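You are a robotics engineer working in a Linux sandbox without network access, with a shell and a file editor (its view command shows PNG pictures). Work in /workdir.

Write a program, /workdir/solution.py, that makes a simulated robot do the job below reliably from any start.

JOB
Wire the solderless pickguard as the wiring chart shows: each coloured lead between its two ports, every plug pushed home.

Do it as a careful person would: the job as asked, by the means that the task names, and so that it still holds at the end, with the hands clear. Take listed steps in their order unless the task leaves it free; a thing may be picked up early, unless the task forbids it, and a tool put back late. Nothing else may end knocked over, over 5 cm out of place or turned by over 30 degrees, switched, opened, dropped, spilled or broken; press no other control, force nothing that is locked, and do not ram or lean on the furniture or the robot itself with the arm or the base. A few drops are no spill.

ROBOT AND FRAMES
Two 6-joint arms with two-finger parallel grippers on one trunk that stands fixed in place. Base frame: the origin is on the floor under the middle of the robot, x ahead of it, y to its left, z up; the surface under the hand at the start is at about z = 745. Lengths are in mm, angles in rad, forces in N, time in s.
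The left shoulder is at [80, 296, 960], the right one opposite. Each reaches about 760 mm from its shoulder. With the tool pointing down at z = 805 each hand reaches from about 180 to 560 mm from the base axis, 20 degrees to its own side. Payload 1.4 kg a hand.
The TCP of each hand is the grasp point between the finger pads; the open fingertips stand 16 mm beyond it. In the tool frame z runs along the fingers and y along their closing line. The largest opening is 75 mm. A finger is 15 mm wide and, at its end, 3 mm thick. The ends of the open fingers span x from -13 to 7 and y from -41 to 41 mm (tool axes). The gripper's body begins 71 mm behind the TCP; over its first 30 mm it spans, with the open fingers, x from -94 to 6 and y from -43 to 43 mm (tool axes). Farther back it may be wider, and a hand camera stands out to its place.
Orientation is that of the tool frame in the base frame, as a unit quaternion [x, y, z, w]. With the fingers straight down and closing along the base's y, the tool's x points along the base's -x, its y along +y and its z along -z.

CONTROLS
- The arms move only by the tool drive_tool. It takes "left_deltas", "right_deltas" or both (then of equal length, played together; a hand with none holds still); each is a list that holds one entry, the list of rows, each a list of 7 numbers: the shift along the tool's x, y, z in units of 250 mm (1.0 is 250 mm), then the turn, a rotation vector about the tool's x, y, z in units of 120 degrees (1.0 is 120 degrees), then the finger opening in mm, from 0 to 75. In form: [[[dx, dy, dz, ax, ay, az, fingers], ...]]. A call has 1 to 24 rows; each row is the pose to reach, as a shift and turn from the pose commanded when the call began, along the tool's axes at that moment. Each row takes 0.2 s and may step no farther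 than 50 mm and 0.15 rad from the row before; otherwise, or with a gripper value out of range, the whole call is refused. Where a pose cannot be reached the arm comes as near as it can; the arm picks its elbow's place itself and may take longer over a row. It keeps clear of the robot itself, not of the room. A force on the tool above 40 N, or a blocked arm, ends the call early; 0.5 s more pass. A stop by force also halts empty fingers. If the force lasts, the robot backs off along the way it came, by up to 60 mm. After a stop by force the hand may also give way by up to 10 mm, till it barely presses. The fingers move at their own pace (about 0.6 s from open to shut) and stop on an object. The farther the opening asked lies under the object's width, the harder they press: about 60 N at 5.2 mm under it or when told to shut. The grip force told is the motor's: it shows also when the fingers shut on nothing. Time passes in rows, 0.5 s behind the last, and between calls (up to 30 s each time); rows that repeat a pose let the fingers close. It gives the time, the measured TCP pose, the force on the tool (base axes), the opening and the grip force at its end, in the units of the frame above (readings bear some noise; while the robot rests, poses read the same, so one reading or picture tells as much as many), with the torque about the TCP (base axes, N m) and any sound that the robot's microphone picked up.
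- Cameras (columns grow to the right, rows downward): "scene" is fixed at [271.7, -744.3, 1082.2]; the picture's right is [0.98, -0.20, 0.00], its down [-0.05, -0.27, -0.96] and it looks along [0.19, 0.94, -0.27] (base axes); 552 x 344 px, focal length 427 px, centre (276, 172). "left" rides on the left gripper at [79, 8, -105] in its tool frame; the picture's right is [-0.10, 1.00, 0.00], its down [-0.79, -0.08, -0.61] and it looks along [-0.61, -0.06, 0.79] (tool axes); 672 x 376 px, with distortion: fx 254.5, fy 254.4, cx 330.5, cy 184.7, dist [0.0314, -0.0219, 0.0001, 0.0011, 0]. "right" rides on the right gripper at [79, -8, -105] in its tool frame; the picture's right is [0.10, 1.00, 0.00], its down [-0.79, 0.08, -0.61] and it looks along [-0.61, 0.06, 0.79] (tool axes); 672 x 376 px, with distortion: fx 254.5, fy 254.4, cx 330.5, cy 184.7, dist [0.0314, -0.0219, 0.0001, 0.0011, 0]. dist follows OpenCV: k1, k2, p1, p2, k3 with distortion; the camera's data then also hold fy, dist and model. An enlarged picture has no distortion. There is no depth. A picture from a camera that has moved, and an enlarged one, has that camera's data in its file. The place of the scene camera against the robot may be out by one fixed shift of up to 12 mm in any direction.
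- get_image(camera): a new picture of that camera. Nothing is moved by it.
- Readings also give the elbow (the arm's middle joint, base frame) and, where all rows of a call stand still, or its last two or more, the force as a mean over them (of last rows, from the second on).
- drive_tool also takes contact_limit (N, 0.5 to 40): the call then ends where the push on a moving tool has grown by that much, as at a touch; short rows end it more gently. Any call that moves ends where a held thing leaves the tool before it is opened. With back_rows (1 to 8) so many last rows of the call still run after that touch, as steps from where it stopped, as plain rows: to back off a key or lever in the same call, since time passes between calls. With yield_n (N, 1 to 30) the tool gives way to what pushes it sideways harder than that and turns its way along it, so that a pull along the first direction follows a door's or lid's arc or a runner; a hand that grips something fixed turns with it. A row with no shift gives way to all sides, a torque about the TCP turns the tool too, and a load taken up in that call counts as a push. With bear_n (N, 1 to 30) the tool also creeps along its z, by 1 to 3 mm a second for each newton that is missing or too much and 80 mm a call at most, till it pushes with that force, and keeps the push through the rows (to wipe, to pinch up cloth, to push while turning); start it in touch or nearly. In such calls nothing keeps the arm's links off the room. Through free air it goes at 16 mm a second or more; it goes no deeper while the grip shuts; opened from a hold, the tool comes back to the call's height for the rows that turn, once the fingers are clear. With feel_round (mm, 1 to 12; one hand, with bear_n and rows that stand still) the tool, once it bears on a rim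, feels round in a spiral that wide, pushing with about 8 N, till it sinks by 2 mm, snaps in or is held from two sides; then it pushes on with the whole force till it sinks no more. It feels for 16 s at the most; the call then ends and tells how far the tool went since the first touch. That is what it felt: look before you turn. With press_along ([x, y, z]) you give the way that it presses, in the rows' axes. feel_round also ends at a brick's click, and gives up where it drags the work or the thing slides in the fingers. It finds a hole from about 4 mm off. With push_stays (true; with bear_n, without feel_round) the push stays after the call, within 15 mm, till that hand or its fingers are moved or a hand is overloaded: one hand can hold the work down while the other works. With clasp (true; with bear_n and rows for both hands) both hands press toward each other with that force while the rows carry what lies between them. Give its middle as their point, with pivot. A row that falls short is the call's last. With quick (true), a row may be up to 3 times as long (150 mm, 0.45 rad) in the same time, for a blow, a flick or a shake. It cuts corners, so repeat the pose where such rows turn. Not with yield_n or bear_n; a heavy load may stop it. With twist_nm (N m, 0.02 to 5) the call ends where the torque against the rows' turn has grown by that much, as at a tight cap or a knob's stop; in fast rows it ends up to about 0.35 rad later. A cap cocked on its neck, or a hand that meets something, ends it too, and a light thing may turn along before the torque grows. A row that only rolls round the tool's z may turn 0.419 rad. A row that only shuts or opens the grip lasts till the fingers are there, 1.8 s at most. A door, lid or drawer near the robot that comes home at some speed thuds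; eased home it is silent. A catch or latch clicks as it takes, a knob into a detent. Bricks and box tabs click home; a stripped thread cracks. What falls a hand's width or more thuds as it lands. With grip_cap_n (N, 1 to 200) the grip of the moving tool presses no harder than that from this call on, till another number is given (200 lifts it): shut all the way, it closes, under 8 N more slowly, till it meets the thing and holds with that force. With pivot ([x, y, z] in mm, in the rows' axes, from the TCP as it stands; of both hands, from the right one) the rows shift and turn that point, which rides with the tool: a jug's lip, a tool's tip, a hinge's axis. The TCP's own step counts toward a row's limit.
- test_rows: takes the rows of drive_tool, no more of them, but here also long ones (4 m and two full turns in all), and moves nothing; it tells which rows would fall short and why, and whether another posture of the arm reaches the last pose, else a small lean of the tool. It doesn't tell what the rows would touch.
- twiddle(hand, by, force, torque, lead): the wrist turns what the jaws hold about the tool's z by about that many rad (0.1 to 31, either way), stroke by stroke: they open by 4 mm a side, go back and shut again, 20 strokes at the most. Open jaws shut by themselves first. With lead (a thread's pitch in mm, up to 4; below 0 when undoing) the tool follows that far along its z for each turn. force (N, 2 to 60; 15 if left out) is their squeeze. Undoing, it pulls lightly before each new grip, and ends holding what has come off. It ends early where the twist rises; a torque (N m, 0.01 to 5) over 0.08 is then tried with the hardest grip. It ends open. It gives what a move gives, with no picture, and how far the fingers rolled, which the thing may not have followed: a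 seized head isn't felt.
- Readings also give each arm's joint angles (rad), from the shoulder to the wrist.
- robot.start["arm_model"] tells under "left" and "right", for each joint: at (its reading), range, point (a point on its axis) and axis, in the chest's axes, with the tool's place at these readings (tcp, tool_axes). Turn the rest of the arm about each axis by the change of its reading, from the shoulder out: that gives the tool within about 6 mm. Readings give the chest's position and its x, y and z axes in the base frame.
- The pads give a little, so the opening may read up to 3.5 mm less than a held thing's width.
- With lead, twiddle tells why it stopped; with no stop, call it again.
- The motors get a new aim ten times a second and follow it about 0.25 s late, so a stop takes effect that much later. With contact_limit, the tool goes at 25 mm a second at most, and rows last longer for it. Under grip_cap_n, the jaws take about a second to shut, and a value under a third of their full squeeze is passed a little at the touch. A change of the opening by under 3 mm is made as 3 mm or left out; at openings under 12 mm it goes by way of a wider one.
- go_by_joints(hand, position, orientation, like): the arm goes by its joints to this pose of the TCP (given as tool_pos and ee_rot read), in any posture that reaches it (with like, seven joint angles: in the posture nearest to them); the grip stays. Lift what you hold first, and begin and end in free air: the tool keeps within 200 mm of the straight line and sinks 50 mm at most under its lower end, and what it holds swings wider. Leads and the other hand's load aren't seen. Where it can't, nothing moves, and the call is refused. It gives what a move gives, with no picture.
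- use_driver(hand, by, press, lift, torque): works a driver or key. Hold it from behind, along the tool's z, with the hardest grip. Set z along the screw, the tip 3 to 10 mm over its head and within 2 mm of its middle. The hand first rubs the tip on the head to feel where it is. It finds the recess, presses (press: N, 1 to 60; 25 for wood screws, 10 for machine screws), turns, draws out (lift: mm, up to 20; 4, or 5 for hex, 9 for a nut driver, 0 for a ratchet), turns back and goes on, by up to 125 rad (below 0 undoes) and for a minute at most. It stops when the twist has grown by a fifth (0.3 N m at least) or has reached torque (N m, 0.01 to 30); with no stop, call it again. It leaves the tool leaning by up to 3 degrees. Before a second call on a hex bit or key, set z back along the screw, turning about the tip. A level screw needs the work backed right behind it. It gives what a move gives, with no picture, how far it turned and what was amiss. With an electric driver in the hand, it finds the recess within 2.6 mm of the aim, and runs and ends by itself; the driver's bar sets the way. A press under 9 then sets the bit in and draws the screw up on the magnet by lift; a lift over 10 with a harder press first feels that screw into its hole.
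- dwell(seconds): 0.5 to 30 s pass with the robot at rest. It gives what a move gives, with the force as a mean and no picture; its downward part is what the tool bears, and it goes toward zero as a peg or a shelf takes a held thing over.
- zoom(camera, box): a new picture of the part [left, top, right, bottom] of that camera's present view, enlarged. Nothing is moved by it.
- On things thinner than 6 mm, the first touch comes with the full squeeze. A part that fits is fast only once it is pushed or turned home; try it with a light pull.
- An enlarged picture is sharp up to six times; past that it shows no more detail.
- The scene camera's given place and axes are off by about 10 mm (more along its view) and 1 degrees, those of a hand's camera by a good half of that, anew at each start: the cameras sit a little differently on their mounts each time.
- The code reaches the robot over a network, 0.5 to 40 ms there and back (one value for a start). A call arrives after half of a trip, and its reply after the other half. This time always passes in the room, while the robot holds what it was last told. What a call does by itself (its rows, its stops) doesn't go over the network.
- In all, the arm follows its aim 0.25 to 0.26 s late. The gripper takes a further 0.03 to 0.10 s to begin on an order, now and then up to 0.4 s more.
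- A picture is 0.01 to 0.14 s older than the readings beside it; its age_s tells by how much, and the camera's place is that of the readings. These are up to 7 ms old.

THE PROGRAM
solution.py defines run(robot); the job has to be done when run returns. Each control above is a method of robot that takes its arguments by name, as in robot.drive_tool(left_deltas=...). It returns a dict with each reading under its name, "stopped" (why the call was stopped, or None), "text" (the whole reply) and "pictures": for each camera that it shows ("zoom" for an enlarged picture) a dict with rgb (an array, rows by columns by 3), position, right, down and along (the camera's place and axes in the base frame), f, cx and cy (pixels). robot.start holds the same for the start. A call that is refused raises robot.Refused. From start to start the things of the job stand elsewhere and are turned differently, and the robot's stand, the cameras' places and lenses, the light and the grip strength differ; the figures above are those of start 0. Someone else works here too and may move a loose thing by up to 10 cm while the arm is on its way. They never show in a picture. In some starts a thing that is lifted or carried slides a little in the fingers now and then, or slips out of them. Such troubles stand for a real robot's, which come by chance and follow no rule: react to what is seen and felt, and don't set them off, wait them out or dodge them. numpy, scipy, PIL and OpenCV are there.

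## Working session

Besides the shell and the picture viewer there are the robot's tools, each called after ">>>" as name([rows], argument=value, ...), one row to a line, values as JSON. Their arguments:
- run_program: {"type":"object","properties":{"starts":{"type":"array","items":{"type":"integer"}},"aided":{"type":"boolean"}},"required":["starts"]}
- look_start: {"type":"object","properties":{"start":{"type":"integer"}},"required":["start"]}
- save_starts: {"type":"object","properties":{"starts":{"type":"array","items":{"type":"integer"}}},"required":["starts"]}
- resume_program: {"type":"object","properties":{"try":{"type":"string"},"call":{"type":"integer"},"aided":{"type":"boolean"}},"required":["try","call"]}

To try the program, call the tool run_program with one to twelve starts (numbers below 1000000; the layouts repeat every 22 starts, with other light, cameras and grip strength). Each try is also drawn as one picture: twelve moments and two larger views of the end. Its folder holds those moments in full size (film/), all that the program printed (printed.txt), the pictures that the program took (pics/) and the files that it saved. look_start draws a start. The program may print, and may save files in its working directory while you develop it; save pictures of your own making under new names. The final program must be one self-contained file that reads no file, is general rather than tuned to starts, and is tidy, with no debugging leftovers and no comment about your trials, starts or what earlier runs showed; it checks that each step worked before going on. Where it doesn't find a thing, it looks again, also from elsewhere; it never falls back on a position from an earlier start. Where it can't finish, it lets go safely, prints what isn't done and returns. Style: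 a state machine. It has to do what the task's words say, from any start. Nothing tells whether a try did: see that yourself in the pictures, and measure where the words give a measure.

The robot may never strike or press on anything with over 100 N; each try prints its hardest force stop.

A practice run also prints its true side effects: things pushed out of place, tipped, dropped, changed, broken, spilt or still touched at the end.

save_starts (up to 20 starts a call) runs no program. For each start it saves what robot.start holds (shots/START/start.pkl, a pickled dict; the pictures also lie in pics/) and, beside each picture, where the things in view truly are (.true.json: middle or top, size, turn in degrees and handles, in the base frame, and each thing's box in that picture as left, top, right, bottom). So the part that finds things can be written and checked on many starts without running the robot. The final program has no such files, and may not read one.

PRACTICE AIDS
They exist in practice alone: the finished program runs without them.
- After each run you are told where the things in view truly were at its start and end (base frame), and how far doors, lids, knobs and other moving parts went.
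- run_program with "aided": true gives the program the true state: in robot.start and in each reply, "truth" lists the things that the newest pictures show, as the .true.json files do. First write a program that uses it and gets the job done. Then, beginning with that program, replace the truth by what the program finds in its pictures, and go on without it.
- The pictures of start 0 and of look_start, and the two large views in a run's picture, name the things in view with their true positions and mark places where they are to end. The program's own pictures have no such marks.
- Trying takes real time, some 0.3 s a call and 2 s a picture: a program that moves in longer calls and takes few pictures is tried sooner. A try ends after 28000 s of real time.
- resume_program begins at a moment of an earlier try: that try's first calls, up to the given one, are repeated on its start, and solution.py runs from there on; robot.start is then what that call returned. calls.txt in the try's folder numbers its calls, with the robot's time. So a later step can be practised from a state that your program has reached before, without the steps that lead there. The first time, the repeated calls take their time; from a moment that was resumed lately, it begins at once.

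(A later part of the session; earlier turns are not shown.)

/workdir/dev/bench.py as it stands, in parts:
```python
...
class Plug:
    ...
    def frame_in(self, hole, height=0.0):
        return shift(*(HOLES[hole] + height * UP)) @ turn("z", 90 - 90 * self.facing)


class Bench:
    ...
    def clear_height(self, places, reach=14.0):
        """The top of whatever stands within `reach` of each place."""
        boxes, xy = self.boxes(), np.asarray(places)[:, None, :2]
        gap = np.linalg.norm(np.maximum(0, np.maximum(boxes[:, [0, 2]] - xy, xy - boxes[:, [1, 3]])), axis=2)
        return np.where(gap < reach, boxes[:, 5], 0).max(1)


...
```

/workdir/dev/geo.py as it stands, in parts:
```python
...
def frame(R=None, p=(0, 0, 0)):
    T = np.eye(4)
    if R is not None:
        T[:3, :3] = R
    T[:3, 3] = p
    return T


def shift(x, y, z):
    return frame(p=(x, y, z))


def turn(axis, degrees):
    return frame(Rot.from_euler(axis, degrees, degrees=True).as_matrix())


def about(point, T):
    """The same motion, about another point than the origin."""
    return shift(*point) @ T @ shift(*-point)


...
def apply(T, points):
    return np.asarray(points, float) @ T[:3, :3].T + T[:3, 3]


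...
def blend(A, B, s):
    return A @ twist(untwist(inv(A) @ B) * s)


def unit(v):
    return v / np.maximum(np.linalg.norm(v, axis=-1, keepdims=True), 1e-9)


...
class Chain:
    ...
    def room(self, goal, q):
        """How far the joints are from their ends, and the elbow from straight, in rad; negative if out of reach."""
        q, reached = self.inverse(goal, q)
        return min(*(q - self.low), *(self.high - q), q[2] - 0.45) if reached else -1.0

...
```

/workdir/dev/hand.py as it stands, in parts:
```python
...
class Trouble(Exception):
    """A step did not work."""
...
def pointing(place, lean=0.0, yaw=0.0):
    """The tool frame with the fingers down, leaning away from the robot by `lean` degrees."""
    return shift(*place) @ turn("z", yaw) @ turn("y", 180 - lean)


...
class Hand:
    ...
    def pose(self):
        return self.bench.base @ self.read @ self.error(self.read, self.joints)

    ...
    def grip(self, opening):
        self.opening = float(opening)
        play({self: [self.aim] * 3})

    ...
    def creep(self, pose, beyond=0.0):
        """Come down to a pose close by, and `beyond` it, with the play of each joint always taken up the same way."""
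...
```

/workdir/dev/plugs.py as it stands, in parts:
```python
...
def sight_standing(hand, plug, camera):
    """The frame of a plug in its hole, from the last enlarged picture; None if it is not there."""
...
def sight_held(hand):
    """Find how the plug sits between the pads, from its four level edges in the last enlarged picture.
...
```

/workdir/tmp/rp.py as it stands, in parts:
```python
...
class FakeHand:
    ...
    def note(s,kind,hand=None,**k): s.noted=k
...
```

View /workdir/start0/pics/000_scene.png

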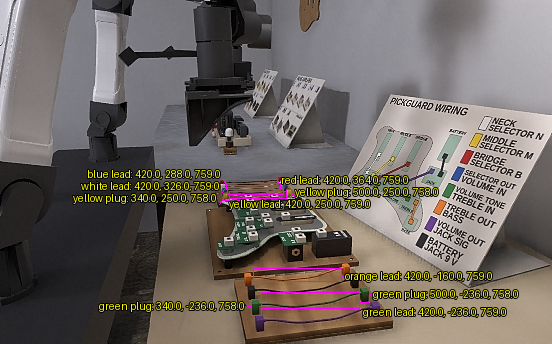

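```bash
cd /workdir; ls runs | tail -20; ls runs/024_start15*; cat tmp/s.sh tmp/mo.py tmp/pl2.py tmp/rp.py; cat runs/024_start15*/notes.txt | head -150
```

```text
020_start0
021_start0
022_start0
023_start13
023_start19
023_start4
023_start6
024_start0
024_start1
024_start13
024_start14
024_start15
024_start17
024_start19
024_start3
024_start4
024_start5
024_start6
024_start7
026_start13
calls.txt
film
film.png
log.pkl
notes.txt
pics
printed.txt
snaps.pkl
solution.py
# s.sh run_start from to : notes between call numbers
awk -v a=$2 -v b=$3 '$1>=a && $1<=b' /workdir/runs/$1/notes.txt | grep -v "drive \[.stops so far[^,]*,[^,]*\] None" | cut -c1-${4:-190}
# mo.py cols scale overlay(0/1) run:idx[,idx..] ...   crop centre option via env CROP=x0,y0,x1,y1
import os
from rp import *
cols=int(sys.argv[1]); sc=float(sys.argv[2]); ov=int(sys.argv[3]); ims=[]
crop=[int(v) for v in os.environ.get('CROP','0,0,672,378').split(',')]
for a in sys.argv[4:]:
    r,ii=a.split(':'); R=Run(r if '_' in r else os.environ.get('RUN','024')+'_start'+r)
    for i in map(int,ii.split(',')):
        s=R.shot(i); k=sc*672/s.width; im=cv2.resize(s.rgb[:,:,::-1],(int(672*sc),int(378*sc)),interpolation=cv2.INTER_CUBIC if k>1 else cv2.INTER_AREA)
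        g=float(os.environ.get('GAMMA',1)); im=(255*(im/255.)**g).astype(np.uint8)
        for e in R.ev if ov else []:
            if i in e.get('pics',[]) and 'camera' in e:
                fn={'held':held_plug,'standing':standing_plug,'hanging':hanging_plug,'loose':hanging_plug}.get(e['kind'])
                if e['kind'] in('fix','lost') and ov>1:
                    b=Bench(); b.plugs=[Plug(*p) for p in e['plugs']]; fn=b.edges
                if fn:
                    t=Trace(s,fn(e['camera'][:3,3]),e['camera'])
                    for p in t.pixels[::2]: cv2.circle(im,tuple((p*k+(k-1)/2).round().astype(int)),1,(0,255,0) if e['kind'] in('fix','lost') else (255,0,255),-1)
        x0,y0,x1,y1=[int(v*sc) for v in crop]; im=im[y0:y1,x0:x1].copy()
        cv2.putText(im,f'{r[-7:]}:{i}',(5,18),0,.55,(0,255,255),2); ims.append(im)
while len(ims)%cols: ims.append(ims[0]*0)
cv2.imwrite('/workdir/tmp/m.png',np.vstack([np.hstack(ims[k:k+cols]) for k in range(0,len(ims),cols)]))
import sys,pickle,time; sys.path.insert(0,'/workdir/dev')
import plan
from plan import *
class Rb: start=pickle.load(open('shots/0/start.pkl','rb'))
if len(sys.argv)>1: plan.CATCH_LEAN=int(sys.argv[1])
for x,y in ((420,45),(470,-5),(470,45),(470,-105),(420,-105),(370,45),(470,-55),(370,-55),(370,-5),(420,95),(470,95),(370,95),(370,-105)):
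    b=Bench(); b.base=inv(shift(x,y,739)); b.hands=[Hand(Rb,n,b) for n in('left','right')]
    P=Planner(b); o=P.order(); print(x,y,o,[round(h.room(pointing((-45,190*h.side,220),5)),2) for h in b.hands],[round(P.nearest_hand(np.array([-75,yy,51]))[1].room(pointing((-75,yy,170),15)),2) for yy in(40,-90)])
    taken=frozenset();out=[]
    for col in o:
        p=P.first_ports(col,taken); s=col+' '
        if p is None: s+='NONE'
        else:
            s+='/'.join(f'{a}@{P.lean[h,a]}' for h,a in zip(b.hands,p))
            final=set(p)==set(CHART[col]); k=next(i for i,h in enumerate(b.hands) if (h.side==outward(col))!=final); h2=b.hands[1-k]
            rm=[h2.room(shift(*(HOLES[p[k]]+(0,APART*h2.side,z)))@turn('x',-t*h2.side)@inv(upright_hold(P.lean[h2,p[1-k]]))) for z,t in((80,26),(50,32))]+[b.hands[k].room(shift(*(HOLES[p[k]]+75*UP))@turn('x',12*h2.side)@inv(upright_hold(P.lean[b.hands[k],p[k]])))]
            if min(rm)<0.03: s+=f' [WAIT {np.round(rm,2)}]'
            while set(p)!=set(CHART[col]):
                n=P.walks(CHART[col],taken)[p][1]; k=int(n[0]==p[0]); l,h=P.mover(p[k],n[k]); s+=f' [{p[k]}>{n[k]} {h.name[0]}{l}]'; p=n
                if set(p)==set(CHART[col]): s+=' detour %.2f'%h.room(shift(*(HOLES[p[1-k]]+(0,100*outward(col),50)))@inv(upright_hold(l)))
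        out.append(s); taken|=set(CHART[col])
    print('    ','\n     '.join(x for x in out if '[' in x or 'NONE' in x))
# replay helpers
import sys,glob,pickle,time; sys.path.insert(0,'/workdir/dev')
from devlog import *
from dbg import load
def skip(d):
    n=int(open(d+'/notes.txt').readline().split()[0]); return int(n>0 and 'zoom' in open(d+'/calls.txt').read().split('\n')[n-1])
class Run:
    def __init__(s,r):
        s.dir=(glob.glob(f'/workdir/runs/{r}')+glob.glob(f'/workdir/runs/{r}*'))[0]; s.fs=sorted(glob.glob(s.dir+'/pics/*_zoom.png'),key=lambda f:int(f.split('/')[-1].split('_')[0]))
        s.ev=pickle.load(open(s.dir+'/log.pkl','rb'))
        s.fs=s.fs[skip(s.dir):]
    def shot(s,i):
        sh=load(s.fs[i]); sh.picture={'index':i}; return sh
class FakeHand:
    mask=Hand.mask
    def __init__(s,e,shot):
        s.mount,s.width,s.name,s.read,s._s=e['mount'],e['width'],e['hand'],e['read'],shot; s.bench=Bench(); s.bench.note=s.note; s.close=shot
    def note(s,kind,hand=None,**k): s.noted=k
    def shot(s,*a): return s._s
0 t0.0 start 22:00:21
0 t0.0 ===== CALIBRATE None [] real 0 cpu 0
2 t1.8 l calibrate [  76.06    9.5  -102.71] share 0.90 96 [0]
3 t1.8 r calibrate [  78.99   -3.24 -112.79] share 0.92 96 [1]
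3 t1.8 ===== LOCATE None [] real 8 cpu 0
6 t3.7 l board [-135.02  187.86  330.18] share 0.70 1776 [2]
6 t3.7 r board [-136.14  -71.37  343.05] share 0.84 1941 [3]
6 t3.7 ===== SURVEY None [] real 15 cpu 1
8 t5.2 l   fix [-45.41 189.86 220.56] jump [-0.12 -0.52 -0.24] 0.2 deg share 0.74 1711 [4] w 74.9
9 t5.2 r   fix [ -35.4  -191.3   221.39] jump [8.18 1.04 0.29] 0.7 deg share 0.81 1831 [5] w 74.9
9 t5.2       colours cost=[1.  0.5 0.3 0.7 0.7 2.3 2.8 1.4] names=['yellow', 'blue', 'white', 'red', 'orange', 'black', 'green', 'purple']
9 t5.2 ===== CHOOSE None [] real 21 cpu 1
9 t5.2 ===== TAKE black ['BRIDGE', 'JACK 9V'] real 21 cpu 1
12 t9.8 r   fix [ -81.73 -241.54  139.17] jump [ 1.07  1.06 -2.17] 0.6 deg share 0.89 1649 [6] w 24.1
15 t11.3 r   fix [ -79.36 -241.34   53.83] jump [ 0.64 -0.8   1.02] 0.4 deg share 0.83 1043 [7, 8] w 24.1
15 t11.3 r     standing ('black', 1, 'rack -80 -243') [ -80.15 -243.03   14.05] up [-0.51 -0.9 ] yaw 1 share 0.63 162 [8]
17 t13.7 r   fix [ -81.83 -243.68   35.08] jump [ 0.16  0.68 -0.13] 0.4 deg share 0.85 823 [9] w 24.1
21 t16.5 r   fix [ -82.8  -243.73   44.1 ] jump [-0.24 -0.34 -0.4 ] 0.2 deg share 0.86 940 [10, 11] w 10.9
21 t16.5 r      slid? was=28.0 now=76.0 sh=0.66
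21 t16.5 r     held  [ 2.43 -0.31 23.  ] up [-23.76  -0.01] yaw -180 share 0.66 116 [11]
21 t16.5 ===== LIFT black ['BRIDGE', 'JACK 9V'] real 48 cpu 2
23 t22.5 ===== CATCH black ['BRIDGE', 'JACK 9V'] real 62 cpu 2
26 t30.8 l     hanging  [-5.03 15.78 99.39] up [ -9.49 -22.86] yaw -179 share 0.83 244 [12]
28 t33.1 l     hanging  [ 4.8   4.93 48.63] up [-11.86  -0.62] yaw -179 share 0.83 230 [13]
30 t34.3 l     hanging  [ 5.91 -0.35 21.4 ] up [-12.25   0.19] yaw -180 share 0.73 253 [14]
32 t36.2 l     hanging  [ 2.82 -1.72 20.35] up [-11.71   0.06] yaw -180 share 0.75 254 [15]
34 t37.6 l     held  [ 1.6  -0.04 19.63] up [-11.32   0.  ] yaw -180 share 0.62 115 [16]
35 t40.9 ===== LOWER black ['BRIDGE', 'JACK 9V'] real 107 cpu 3
37 t44.2 l   fix [ 18.56 -20.22 152.34] jump [-1.84  0.89 -2.11] 0.5 deg share 0.86 1051 [17] w 10.9
38 t44.2 r   fix [  13.81 -137.97  154.44] jump [-1.85  0.37  0.27] 0.3 deg share 0.89 1055 [18] w 10.6
40 t45.8 r   fix [  15.05 -132.91  104.32] jump [ 0.56 -0.51 -0.01] 0.3 deg share 0.92 1033 [19] w 10.6
40 t45.8 ===== SEAT black ['BRIDGE', 'JACK 9V'] real 126 cpu 4
42 t47.0 r   fix [  14.9  -133.45   96.2 ] jump [ 0.31 -0.45 -0.23] 0.2 deg share 0.91 1031 [20] w 10.6
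45 t49.1 r   fix [  14.64 -133.88   89.45] jump [-0.79  1.48  0.13] 0.3 deg share 0.86 1170 [21, 22] w 10.6
45 t49.1 r     held  [ 2.46  0.15 22.73] up [-22.16   0.05] yaw -180 share 0.57 115 [22]
45 t49.1 r      line miss=[0.07 0.16 3.66] F=[-0.4  1.2  0.8]
46 t51.5 r      line miss=[0.1  1.36 3.18]
47 t53.6 r      line miss=[0.03 0.94 4.58]
49 t59.0 r      push depth=17 force=26.6 snapped=False
52 t60.3 r   fix [  15.62 -134.26   79.62] jump [ 0.36 -0.47 -0.73] 0.3 deg share 0.83 1105 [23, 24] w 10.6
52 t60.3 r      slid? was=42.0 now=81.0 sh=0.79
52 t60.3 r     held  [ 3.51  0.22 19.42] up [-11.96   0.11] yaw -180 share 0.79 103 [24]
52 t60.3 r      sunk nose=[-0.91  0.1  -3.65] F=[ 3.1  0.9 -3.6]
56 t64.1 r   fix [  20.9  -133.84   87.81] jump [-0.25  0.29  1.1 ] 0.2 deg share 0.84 1222 [25, 26] w 10.6
56 t64.1 r     held  [ 3.26  0.03 19.07] up [-10.36   0.15] yaw 180 share 0.60 102 [26]
56 t64.1 r      line miss=[-0.03  0.16  4.38] F=[-0.8 -0.3  0.1]
57 t68.7 r drive ['heard: snap'] None F [-1.1  0.3 23.5] w 10.6
57 t68.7 r      push depth=14 force=23.4 snapped=True
60 t69.6 r   fix [  21.06 -134.2    77.5 ] jump [ 0.37 -0.33  0.63] 0.2 deg share 0.84 1165 [27, 28] w 10.6
60 t69.6 r     held  [ 3.26  0.22 19.06] up [-10.33   0.22] yaw 180 share 0.46 101 [28]
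60 t69.6 r      sunk nose=[-0.86  0.22 -5.94] F=[ 0.6 -0.1 11.6]
62 t72.5 ===== SEAT black ['BRIDGE', 'JACK 9V'] real 216 cpu 5
64 t74.6 l   fix [ 20.58 -20.38 123.25] jump [ 0.42  0.59 -0.97] 0.1 deg share 0.82 1025 [29] w 10.9
66 t77.3 l   fix [ 17.37 -23.85  92.77] jump [ 0.96  0.6  -0.19] 0.2 deg share 0.84 1285 [30] w 10.9
69 t79.3 l   fix [ 18.89 -28.22  90.53] jump [-1.03 -1.22  1.43] 0.1 deg share 0.82 1347 [31, 32] w 10.9
69 t79.3 l     held  [ 1.62 -0.08 19.61] up [-11.02   0.11] yaw -180 share 0.60 115 [32]
69 t79.3 l      line miss=[ 1.33 -2.37  6.9 ] F=[-0.4 -0.7  1. ]
72 t81.5 l   fix [ 15.53 -25.22  84.77] jump [-0.26  0.07 -0.63] 0.1 deg share 0.81 1346 [33, 34] w 10.9
72 t81.5 l     held  [ 1.64 -0.19 19.62] up [-11.09   0.19] yaw 180 share 0.64 119 [34]
72 t81.5 l      line miss=[-2.44  0.76  1.1 ] F=[ 1.3 -1.  -0.7]
75 t83.9 l   fix [ 18.4  -25.73  88.76] jump [ 0.31 -0.2   0.43] 0.2 deg share 0.83 1312 [35, 36] w 10.6
75 t83.9 l     held  [ 1.86 -0.06 19.82] up [-12.2    0.19] yaw 180 share 0.60 110 [36]
75 t83.9 l      line miss=[0.34 0.1  4.86] F=[-2.2  1.5 -0.1]
76 t88.6 l drive ['heard: snap'] None F [-0.1 -0.6 10.1] w 10.6
76 t88.6 l      push depth=14 force=10.2 snapped=True
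79 t89.5 l   fix [ 17.89 -26.    76.25] jump [ 0.19 -0.05  0.42] 0.2 deg share 0.81 1242 [37, 38] w 10.6
79 t89.5 l     held  [ 1.89  0.21 19.88] up [-12.43   0.25] yaw 180 share 0.58 104 [38]
79 t89.5 l      sunk nose=[ 0.2   0.09 -7.68] F=[-2.4  3.2  5.1]
81 t92.8 ===== CHOOSE black ['BRIDGE', 'JACK 9V'] real 272 cpu 6
81 t92.8 ===== WALK black ['BRIDGE', 'JACK 9V'] real 272 cpu 6
84 t98.7 r   fix [ 17.44 -23.63 141.48] jump [-0.34 -0.09 -0.89] 0.2 deg share 0.90 1290 [39] w 23.8
87 t99.8 r   fix [ 19.13 -25.85 101.11] jump [ 0.3  -0.29 -0.07] 0.2 deg share 0.87 1399 [40, 41] w 23.8
87 t99.8 r     standing ('black', 1, 'BRIDGE') [ 19.98 -25.95  57.51] up [ 0.71 -0.06] yaw 1 share 0.72 162 [41]
89 t102.1 r   fix [ 18.94 -25.8   77.63] jump [ 0.23  0.03 -0.18] 0.1 deg share 0.89 1289 [42] w 23.8
91 t105.3 r drive ['heard: pop'] None F [ 0.5 -0.3 -0.8] w 10.9
93 t105.3 r   fix [ 18.46 -26.31  89.48] jump [ 0.03 -0.48 -0.42] 0.1 deg share 0.86 1357 [43, 44] w 10.9
93 t105.3 r     held  [ 3.29  0.04 19.97] up [-10.7   0. ] yaw -180 share 0.76 102 [44]
93 t105.3 ===== SEAT black ['BRIDGE', 'BATTERY'] real 301 cpu 7
94 t105.3 r   fix [ 18.47 -26.35  89.5 ] jump [ 0.02 -0.03  0.02] 0.0 deg share 0.88 1287 [45] w 10.9
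97 t116.0 r   fix [  64.8  -121.8    94.64] jump [ 0.44 -0.99  0.41] 0.2 deg share 0.91 765 [46] w 10.9
100 t118.1 r   fix [  62.73 -119.16   86.55] jump [-0.43  1.28 -0.21] 0.0 deg share 0.86 838 [47, 48] w 10.9
100 t118.1 r     held  [ 3.3  -0.03 19.97] up [-10.7    0.11] yaw -180 share 0.78 102 [48]
100 t118.1 r      line miss=[-0.79  0.64  2.22] F=[0.8 0.  0.5]
101 t120.5 r      line miss=[0.28 0.41 3.13]
102 t122.6 r      line miss=[0.58 0.57 4.35]
103 t127.1 r drive ['heard: snap'] None F [ 0.4  0.6 13.8] w 10.9
103 t127.1 r      push depth=14 force=14.4 snapped=True
106 t128.0 r   fix [  63.47 -120.19   77.59] jump [0.26 0.07 0.83] 0.1 deg share 0.82 790 [49, 50] w 10.9
106 t128.0 r     held  [ 3.74 -0.27 20.28] up [-12.73   0.14] yaw 180 share 0.44 105 [50]
106 t128.0 r      sunk nose=[-0.81 -0.31 -7.13] F=[-1.4 -0.2  5.7]
108 t130.8 ===== CHOOSE black ['BRIDGE', 'BATTERY'] real 369 cpu 8
108 t130.8 ===== TAKE orange ['TREBLE OUT', 'BASS'] real 369 cpu 8
110 t132.9 r   fix [ -80.71 -204.39  139.18] jump [ 0.2   0.25 -0.29] 0.1 deg share 0.89 1665 [51] w 23.8
113 t134.3 r   fix [ -83.39 -203.1    53.65] jump [0.07 0.2  0.1 ] 0.2 deg share 0.85 1131 [52, 53] w 23.8
113 t134.3 r     standing ('orange', 1, 'rack -80 -205') [ -80.6  -205.36   14.09] up [ 0.94 -0.08] yaw -0 share 0.65 162 [53]
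115 t136.7 r   fix [ -81.61 -207.07   36.43] jump [ 0.23 -0.87 -0.05] 0.2 deg share 0.87 907 [54] w 23.8
117 t138.8 r   fix [ -82.45 -204.43   33.37] jump [ 0.05  0.89 -0.06] 0.2 deg share 0.86 898 [55] w 23.8
119 t141.0 r   fix [ -83.26 -205.27   34.08] jump [-0.09 -0.17  0.08] 0.1 deg share 0.86 905 [56] w 23.8
123 t143.8 r   fix [ -81.54 -205.05   43.95] jump [-0.4  -0.37 -0.55] 0.1 deg share 0.83 1015 [57, 58] w 10.9
123 t143.8 r     held  [ 1.49 -0.02 19.53] up [-11.5   -0.01] yaw -180 share 0.68 104 [58]
123 t143.8 ===== LIFT orange ['TREBLE OUT', 'BASS'] real 396 cpu 9
125 t149.7 ===== CATCH orange ['TREBLE OUT', 'BASS'] real 409 cpu 9
128 t157.8 l     hanging  [ 0.24 26.15 98.09] up [-17.3  -12.96] yaw -177 share 0.82 250 [59]
130 t160.2 l     hanging  [ 7.1  -0.78 49.2 ] up [-19.41  -0.22] yaw 180 share 0.82 256 [60]
132 t161.3 l     hanging  [ 6.8  -0.47 21.06] up [-19.49   0.09] yaw -180 share 0.78 260 [61]
134 t163.4 l     hanging  [ 2.83  2.37 19.34] up [-19.16  -0.11] yaw -180 share 0.77 262 [62]
136 t164.8 l     held  [ 2.93 -0.02 19.41] up [-19.27  -0.05] yaw 180 share 0.70 125 [63]
137 t167.9 ===== LOWER orange ['TREBLE OUT', 'BASS'] real 455 cpu 10
139 t171.7 r   fix [ -59.44 -221.12  154.39] jump [ 0.56 -0.32  0.45] 0.2 deg share 0.87 1768 [64] w 10.9
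140 t171.7 l   fix [ -56.7  -103.81  153.34] jump [ 2.01  1.87 -0.88] 0.2 deg share 0.84 1472 [65] w 10.9
142 t173.1 l   fix [ -62.04 -109.55  101.98] jump [-0.11  0.28 -0.69] 0.4 deg share 0.85 1429 [66] w 10.9
142 t173.1 ===== SEAT orange ['TREBLE OUT', 'BASS'] real 479 cpu 11
144 t174.3 l   fix [ -62.8  -108.26   92.67] jump [-0.24 -0.37 -0.4 ] 0.1 deg share 0.82 1419 [67] w 10.9
147 t176.4 l   fix [ -60.92 -110.55   87.93] jump [-1.58 -1.03  0.52] 0.3 deg share 0.80 1488 [68, 69] w 10.9
147 t176.4 l     held  [ 3.17 -0.03 19.61] up [-20.03   0.01] yaw 180 share 0.48 127 [69]
147 t176.4 l      line miss=[-0.31 -1.75  4.31] F=[-1.9  3.7  0.4]
148 t178.8 l      line miss=[-0.56  3.11  1.03]
149 t180.9 l      line miss=[-0.73  0.08  3.24]
150 t185.4 l drive ['heard: snap'] None F [-0.8 -2.5  8.1] w 10.9
150 t185.4 l      push depth=14 force=7.9 snapped=True
153 t186.3 l   fix [ -60.34 -109.25   75.9 ] jump [-0.33 -0.11  0.16] 0.2 deg share 0.78 1415 [70, 71] w 10.9
153 t186.3 l      slid? was=45.0 now=63.0 sh=0.52
153 t186.3 l     held  [ 4.76  0.14 17.02] up [-19.2    0.12] yaw 180 share 0.52 122 [71]
153 t186.3 l      sunk nose=[-1.75 -0.22 -5.8 ] F=[-2.3  4.   0.3]
155 t189.5 ===== SEAT orange ['TREBLE OUT', 'BASS'] real 527 cpu 12
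157 t193.1 r   fix [ -59.22 -221.95  123.65] jump [-0.26  0.55 -0.1 ] 0.1 deg share 0.85 1647 [72] w 10.9
159 t197.5 r   fix [-104.77 -124.32   95.63] jump [ 0.47 -0.81  0.21] 0.2 deg share 0.89 1524 [73] w 10.9
162 t199.6 r   fix [-103.49 -123.22   87.92] jump [-0.29  0.16 -0.2 ] 0.1 deg share 0.84 1526 [74, 75] w 10.9
162 t199.6 r     held  [ 1.47  0.05 19.45] up [-10.86   0.05] yaw 180 share 0.78 104 [75]
162 t199.6 r      line miss=[ 0.05 -0.39  4.47] F=[0.  0.4 1.2]
163 t201.8 r      line miss=[0.38 0.33 2.05]
164 t203.9 r      line miss=[0.74 0.25 4.89]
165 t208.2 r drive ['heard: snap'] None F [-2.2 -0.9 27.1] w 10.9
165 t208.2 r      push depth=14 force=26.8 snapped=True
168 t209.1 r   fix [-103.5  -123.28   76.42] jump [0.1  0.59 0.55] 0.2 deg share 0.83 1313 [76, 77] w 10.9
168 t209.1 r     held  [ 1.78 -0.01 19.69] up [-12.34   0.15] yaw 180 share 0.64 105 [77]
168 t209.1 r      sunk nose=[-0.84 -0.1  -7.36] F=[ 0.   0.1 13.7]
170 t212.0 ===== CHOOSE orange ['TREBLE OUT', 'BASS'] real 588 cpu 12
170 t212.0 ===== TAKE purple ['VOLUME OUT', 'JACK SIG'] real 588 cpu 12
172 t214.2 r   fix [ -84.5  -318.18  139.97] jump [-0.53 -0.07  0.54] 0.1 deg share 0.88 1351 [78] w 23.8
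175 t215.7 r   fix [ -81.18 -318.58   53.96] jump [-0.18  0.55  0.54] 0.2 deg share 0.84 802 [79, 80] w 23.8
175 t215.7 r     standing ('purple', 1, 'rack -80 -319') [ -80.62 -319.13   14.14] up [1.99 0.57] yaw -0 share 0.75 179 [80]
177 t218.1 r   fix [ -80.44 -319.76   34.61] jump [ 0.25 -0.07  0.06] 0.3 deg share 0.81 509 [81] w 23.8
179 t220.3 r   fix [ -84.25 -318.85   36.27] jump [-0.18  0.1   0.5 ] 0.2 deg share 0.82 539 [82] w 23.8
181 t222.4 r   fix [ -82.6  -319.76   34.69] jump [ 0.16 -0.95 -0.22] 0.3 deg share 0.81 530 [83] w 23.8
185 t225.1 r   fix [ -82.26 -319.11   44.81] jump [-0.29  0.48 -0.76] 0.2 deg share 0.82 664 [84, 85] w 10.9
185 t225.1 r     held  [ 1.93  0.15 20.03] up [-12.37   0.02] yaw 180 share 0.55 105 [85]
185 t225.1 ===== LIFT purple ['VOLUME OUT', 'JACK SIG'] real 616 cpu 14
187 t231.0 ===== CATCH purple ['VOLUME OUT', 'JACK SIG'] real 629 cpu 14
190 t238.8 l     hanging  [ -1.02  25.23 101.98] up [ -9.68 -12.84] yaw -178 share 0.88 239 [86]
```

```bash
cd /workdir/dev; cat > skills.py <<'EOF'
from plugs import *

# ---------------------------------------------------------------------------
# Moving one plug from hole to hole
# ---------------------------------------------------------------------------

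OPEN = 24.0
TRAVEL = 140.0
PADS = np.array([0.5, 0.0, 10.5])
NOSE_VIEW = (2, 0, 20)
HOVER = 3.5
AIMS = ((0.4, 0), (0.4, 0), (0.4, 0), (1.3, 0), (-0.6, 0), (0.4, 0.7), (0.4, -0.7), (2.0, 0), (-1.5, 0))


def grasp_pose(place, lean, height=0.0):
    """The tool frame that holds an upright plug standing at a place."""
    return pointing(place + (10.5 + height) * UP, lean) @ shift(*-PADS)


def upright_hold(lean):
    """A plug's frame in the tool's frame, with its cord leading away from the camera."""
    return inv(grasp_pose(np.zeros(3), lean))


def lean_of(hold):
    return np.degrees(np.arctan2(-hold[0, 2], -hold[2, 2]))


def squared(hold):
    """A plug's frame in the tool's frame as the flat pads leave it."""
    up = unit(hold[:3, 2] * (1, 0, 1))
    side = np.array([0, np.sign(hold[1, 1]), 0])
    return frame(np.c_[np.cross(side, up), side, up], hold[:3, 3] * (1, 0, 1))


def shut_on(hand, plug, seen, square):
    """Grip a plug that has the given frame. Only a square hold, across its width and facing ahead, serves to plug it in."""
    hand.grip(0)
    if not (9.0 < hand.width < 12.2 if square else hand.width > 7):
        raise Trouble(f"the fingers did not close on the {plug.colour} plug")
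    hold = inv(hand.pose) @ seen
    hand.plug, hand.hold, hand.square = plug, squared(hold) if square else hold, square


def let_go(hand):
    hand.grip(max(OPEN, hand.width + 10) if hand.width < OPEN - 3 else hand.opening)
    hand.plug = None


def raised(pose):
    """A pose lifted to the height for travel; the hand leans more, as its wrist needs that."""
    rise = max(0, TRAVEL - pose[2, 3])
    return about(pose[:3, 3] + rise * UP, turn("y", -min(12, rise / 6))) @ shift(0, 0, rise) @ pose


def resting_pose(hand):
    return hand.bench.base @ pointing((290, 330 * hand.side, 990), 20)


def resting(hand):
    return np.linalg.norm((hand.pose - resting_pose(hand))[:3, 3]) < 40


def rest(hand):
    """Take an empty hand up and out of the other's way."""
    if not resting(hand):
        hand.go([raised(hand.pose), resting_pose(hand)], pace=40)


def withdraw(hand):
    """Open the hand, draw it back along its fingers and take it out of the way."""
    let_go(hand)
    if not resting(hand):
        hand.go([hand.pose @ shift(0, 0, -40)], pace=10)
        rest(hand)


def travel(hand, goal, opening):
    """Take the empty hand up, across and down to a pose."""
    rest(hand.other)
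    start = hand.pose
    if np.linalg.norm(goal[:2, 3] - start[:2, 3]) > 12:
        hand.go([raised(start)], pace=35)
        hand.go([raised(goal)], opening, pace=35)
        hand.fix()
    hand.go([goal], opening)


def inspect(hand, plug, lean):
    """Look at a plug from close above its hole, if need be from two places. Gives its frame, or None if it is gone."""
    place = HOLES[plug.hole]
    for back, height in ((0, 20), (7, 34)):
        travel(hand, grasp_pose(place - (back, 0, 0), lean, height), OPEN)
        hand.fix(apply(inv(hand.pose), place + 9 * UP))
        standing = sight_standing(hand, plug, hand.pose @ hand.mount)
        if standing is not None:
            return standing
    print(f"the {plug.colour} plug is not in {plug.hole}")
    plug.hole = None
    return None


def grasp(hand, plug, lean):
    """Grip a plug in its hole. Tells whether it stood there."""
    standing = inspect(hand, plug, lean)
    if standing is None:
        return False
    goal = grasp_pose(standing[:3, 3], lean)
    for _ in range(5):
        hand.creep(goal)
        hand.fix()
        if (np.abs(goal[:3, 3] - hand.pose[:3, 3]) < (1.4, 2.0, 1.0)).all():
            break
    shut_on(hand, plug, frame(plug.frame_in(plug.hole)[:3, :3], standing[:3, 3]), plug.facing > 0)
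    return True


def draw(hand):
    """Draw the gripped plug out of its hole."""
    hand.bench.sounds = ""
    for rise in (17, 6, 6) if hand.plug.hole in PORTS else (11,):
        hand.rise(rise, pace=3)
        if "pop" in hand.bench.sounds:
            break
    hand.plug.hole, hand.plug.proud = None, False
    if hand.square:
        hand.fix(NOSE_VIEW)
        sight_held(hand)


def carry_path(bench, start, goal):
    """Places for a held plug on its way, with its nose clear of all that stands there."""
    n = int(np.linalg.norm((goal - start)[:2]) / 8) + 2
    places = np.linspace(start, goal, n)
    need = bench.clear_height(places) + NOSE + 8
    apart = np.linalg.norm(places[:, None, :2] - places[:, :2], axis=2)
    places[:, 2] = np.maximum(places[:, 2], (need - 1.0 * apart).max(1))
    return [*places, goal]


def carry(hand, hole, detour=None):
    """Bring the held plug upright over a hole, by way of another place if one is given and in reach."""
    start, goal = hand.pose @ hand.hold, hand.plug.frame_in(hole, NOSE + 10)
    pose_for = lambda place, share: frame(blend(start, goal, share)[:3, :3], place) @ inv(hand.hold)
    stops = [start[:3, 3], goal[:3, 3]]
    if detour is not None and hand.room(pose_for(detour, 0.5)) > 0.05:
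        stops.insert(1, detour)
    places = [place for leg in zip(stops, stops[1:]) for place in carry_path(hand.bench, *leg)]
    hand.go([pose_for(place, (k + 1) / len(places)) for k, place in enumerate(places)], pace=12)
    hand.fix()


def nose_from(hand, hole):
    """Where the tip of the held plug's nose is, from the mouth of a hole."""
    return apply(hand.pose @ hand.hold, -NOSE * UP) - HOLES[hole]


def snapped(hand):
    return "snap" in hand.bench.sounds


def press(hand, free, depth):
    """Push the held plug down till it resists firmly, and ease off.

    `free` is the force before any touch, and `depth` how far below the port's mouth the nose is aimed.
    """
    while hand.force[2] - free < (18 if hand.plug.hole or snapped(hand) else 25) and depth < 33:
        hand.rise(-4, pace=2)
        depth += 4
    hand.bench.note('push', hand, depth=depth, force=hand.force[2] - free, snapped=snapped(hand))  # DEV
    if hand.plug.hole or snapped(hand):
        hand.rise(depth - NOSE - 5, pace=4)
    else:
        hand.rise(depth - 4, pace=4)
        if snapped(hand):
            press(hand, free, 4)


def line_up(hand, hole, offset):
    """Bring the held plug's nose just over a port. Gives the tool's pose for that."""
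    over = lambda: shift(*offset, 0) @ hand.plug.frame_in(hole, NOSE + HOVER) @ inv(hand.hold)
    for _ in range(4):
        hand.creep(over())
        hand.fix(NOSE_VIEW)
        sight_held(hand)
        hand.bench.note('line', hand, miss=nose_from(hand, hole), F=hand.force)  # DEV
        if np.abs(nose_from(hand, hole) - (*offset, HOVER)).max() < 2.5:
            break
    while hand.creeps < 3:
        hand.creep(over())
        hand.bench.note('line', hand, miss=nose_from(hand, hole))  # DEV
    return over()


def insert(hand, hole):
    """Push the held plug home in a port. Where it lands on the rim, that tells how far from the camera it sits."""
    plug = hand.plug
    for offset in AIMS:
        over = line_up(hand, hole, offset)
        free, hand.bench.sounds = hand.force[2], ""
        hand.creep(over, HOVER + 14)
        press(hand, free, 14)
        plug.hole = hole if snapped(hand) else None
        hand.fix(NOSE_VIEW, keep=False)
        sight_held(hand)
        height = nose_from(hand, hole)[2]
        hand.bench.note('sunk', hand, nose=nose_from(hand, hole), F=hand.force)  # DEV
        if plug.hole:
            plug.proud = height > 1.7 - NOSE
            return
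        if abs(height) < 3:
            sight = unit(apply(hand.hold, -NOSE * UP) - hand.mount[:3, 3])
            hand.hold = shift(*(sight * -height / (hand.pose[2, :3] @ sight) * 0.5)) @ hand.hold
        hand.rise(12, pace=4)
    hand.square = False
    raise Trouble(f"the {plug.colour} plug does not go into {hole}")


def leave(hand):
    """Take the hand off a seated plug."""
    let_go(hand)
    hand.rise(28, pace=8)
EOF
cat /workdir/tmp/lp.py; grep -n "red" /workdir/runs/024_start6/notes.txt | head -30
```

```text
from rp import *
from plugs import *
def whites(R):
    out={}
    for e in R.ev:
        if e['kind']=='fix' and e['hand'] not in out:
            class F: pass
            h=F(); h.wide=R.shot(e['pics'][0]); h.pose=e['camera']@inv(e['mount']); h.mount=e['mount']
            h.wide.covered=h.wide.silhouette([apply(inv(e['mount']),x) for x in hand_hulls(e['width'])],2); out[e['hand']]=white_of(h)
    return out
def draw(s,fit,txt):
    im=s.rgb[:,:,::-1].copy(); t=Trace(s,loose_plug(fit.camera[:3,3]),fit.camera); c=s.project(apply(inv(fit.camera),MIDDLE)); k=300/(44*s.f/apply(inv(fit.camera),MIDDLE)[2])
    M=np.array([[k,0,150-k*c[0]],[0,k,150-k*c[1]]]); im=cv2.warpAffine(im,M,(300,300),flags=cv2.INTER_CUBIC); im=(255*(im/255.)**.7).astype(np.uint8)
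    for p in t.pixels[::2]: cv2.circle(im,tuple(((p-c)*k+150).round().astype(int)),1,(255,0,255),-1)
    cv2.putText(im,txt,(3,14),0,.42,(0,255,255),1); return im
def cases(run):
    R=Run(run); W=whites(R); notes=open(R.dir+'/notes.txt').read().split('\n')
    states=[(int(l.split()[0]),l.split()[3],l.split()[4]) for l in notes if '=====' in l]; seen=set()
    for e in R.ev:
        if e['kind']=='hanging' and e['pics']:
            st=[s for s in states if s[0]<e['n']][-1]
            if st in seen: continue
            seen.add(st); s=R.shot(e['pics'][0]); s.covered=s.silhouette([apply(inv(e['mount']),x) for x in hand_hulls(e['width'])],3)
            yield e,s,W[e['hand']],st[2]
if __name__=='__main__':
    t=time.time(); plug_looks(); print('looks',time.time()-t); ims=[]; N=0; ranks=[]
    for st in sys.argv[1:]:
        for e,s,w,col in cases('024_start'+st):
            t=time.time(); ex=inv(e['mount'])@e['expected']; C=guess_plugs(s,w,col,apply(ex,MIDDLE),34); t1=time.time()-t
            F=best_loose(s,w,col,C); sc=lambda f:f.merit
            o=np.argsort([-sc(f) for f in F]); b=F[o[0]]; alt=next((F[k] for k in o if angle(F[k].camera,b.camera)>30),b)
            N+=1; first=next((k for k,f in enumerate(F) if angle(f.camera,e['camera'])<10),-1); ranks.append(first)
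            if angle(b.camera,e['camera'])<10: continue
            print(first,st,e['pics'],col,'old %.2f'%e['share'],'rank',o[0],np.round([b.share,b.merit],2),'alt',np.round([alt.share,alt.merit],2),'margin %.2f'%(sc(b)-sc(alt)),'vs old %.0f deg'%angle(b.camera,e['camera']),np.round((inv(b.camera)-inv(e['camera']))[:3,3],1),'vs exp %.0f'%angle(inv(b.camera),ex),'%.1f/%.1fs'%(t1,time.time()-t))
            ims.append(draw(s,b,f"{st}:{e['pics'][0]} {np.round([b.share,b.merit],2)}"))
    print(N,ranks)
    while len(ims)%6: ims.append(ims[0]*0)
    cv2.imwrite('m.png',np.vstack([np.hstack(ims[k:k+6]) for k in range(0,min(24,len(ims)),6)]))
11:9 t5.5       colours cost=[0.4 0.4 0.4 1.2 0.6 2.  0.8 1.4] names=['yellow', 'blue', 'white', 'red', 'orange', 'black', 'green', 'purple']
133:166 t202.1 ===== TAKE red ['SELECTOR B', 'BRIDGE'] real 582 cpu 12
136:171 t206.2 l     standing ('red', 1, 'rack -80 +319') [-78.95 319.    14.1 ] up [0.69 0.02] yaw 0 share 0.10 179 [78]
138:174 t207.1 l     standing ('red', 1, 'rack -80 +319') [-79.22 317.53  14.08] up [ 0.52 -0.25] yaw 0 share 0.14 179 [80]
139:174 t207.1 ===== TAKE red ['SELECTOR B', 'BRIDGE'] real 598 cpu 13
142:179 t211.2 l     standing ('red', -1, 'rack +80 +319') [ 81.88 318.68  14.96] up [-6.11  0.11] yaw 180 share 0.51 179 [83]
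149:189 t220.7 ===== LIFT red ['SELECTOR B', 'BRIDGE'] real 628 cpu 14
150:191 t226.7 ===== CATCH red ['SELECTOR B', 'BRIDGE'] real 639 cpu 14
152:194 t234.2 !!!!! TROUBLE the red plug is not seen hanging from its cord
154:195 t234.2 ===== RECOVER red ['SELECTOR B', 'BRIDGE'] real 657 cpu 15
155:200 t243.9 ===== LIFT red ['SELECTOR B', 'BRIDGE'] real 671 cpu 15
156:200 t243.9 ===== CATCH red ['SELECTOR B', 'BRIDGE'] real 671 cpu 15
158:203 t248.3 !!!!! TROUBLE the red plug is not seen hanging from its cord
160:204 t248.3 ===== RECOVER red ['SELECTOR B', 'BRIDGE'] real 683 cpu 16
161:209 t257.9 ===== LIFT red ['SELECTOR B', 'BRIDGE'] real 694 cpu 16
162:209 t257.9 ===== CATCH red ['SELECTOR B', 'BRIDGE'] real 694 cpu 16
164:212 t262.4 !!!!! TROUBLE the red plug is not seen hanging from its cord
166:213 t262.4 ===== RECOVER red ['SELECTOR B', 'BRIDGE'] real 703 cpu 16
167:218 t271.8 ===== LIFT red ['SELECTOR B', 'BRIDGE'] real 714 cpu 16
168:218 t271.8 ===== CATCH red ['SELECTOR B', 'BRIDGE'] real 714 cpu 16
170:221 t276.4 !!!!! TROUBLE the red plug is not seen hanging from its cord
172:222 t276.4 ===== RECOVER red ['SELECTOR B', 'BRIDGE'] real 724 cpu 17
173:227 t286.0 ===== LIFT red ['SELECTOR B', 'BRIDGE'] real 735 cpu 17
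174:227 t286.0 ===== CATCH red ['SELECTOR B', 'BRIDGE'] real 735 cpu 17
176:230 t290.4 !!!!! TROUBLE the red plug is not seen hanging from its cord
178:231 t290.4 ===== RECOVER red ['SELECTOR B', 'BRIDGE'] real 744 cpu 18
179:236 t299.9 ===== LIFT red ['SELECTOR B', 'BRIDGE'] real 756 cpu 18
180:236 t299.9 ===== CATCH red ['SELECTOR B', 'BRIDGE'] real 756 cpu 18
182:239 t304.6 !!!!! TROUBLE the red plug is not seen hanging from its cord
184:240 t304.6 ===== RECOVER red ['SELECTOR B', 'BRIDGE'] real 765 cpu 19
```

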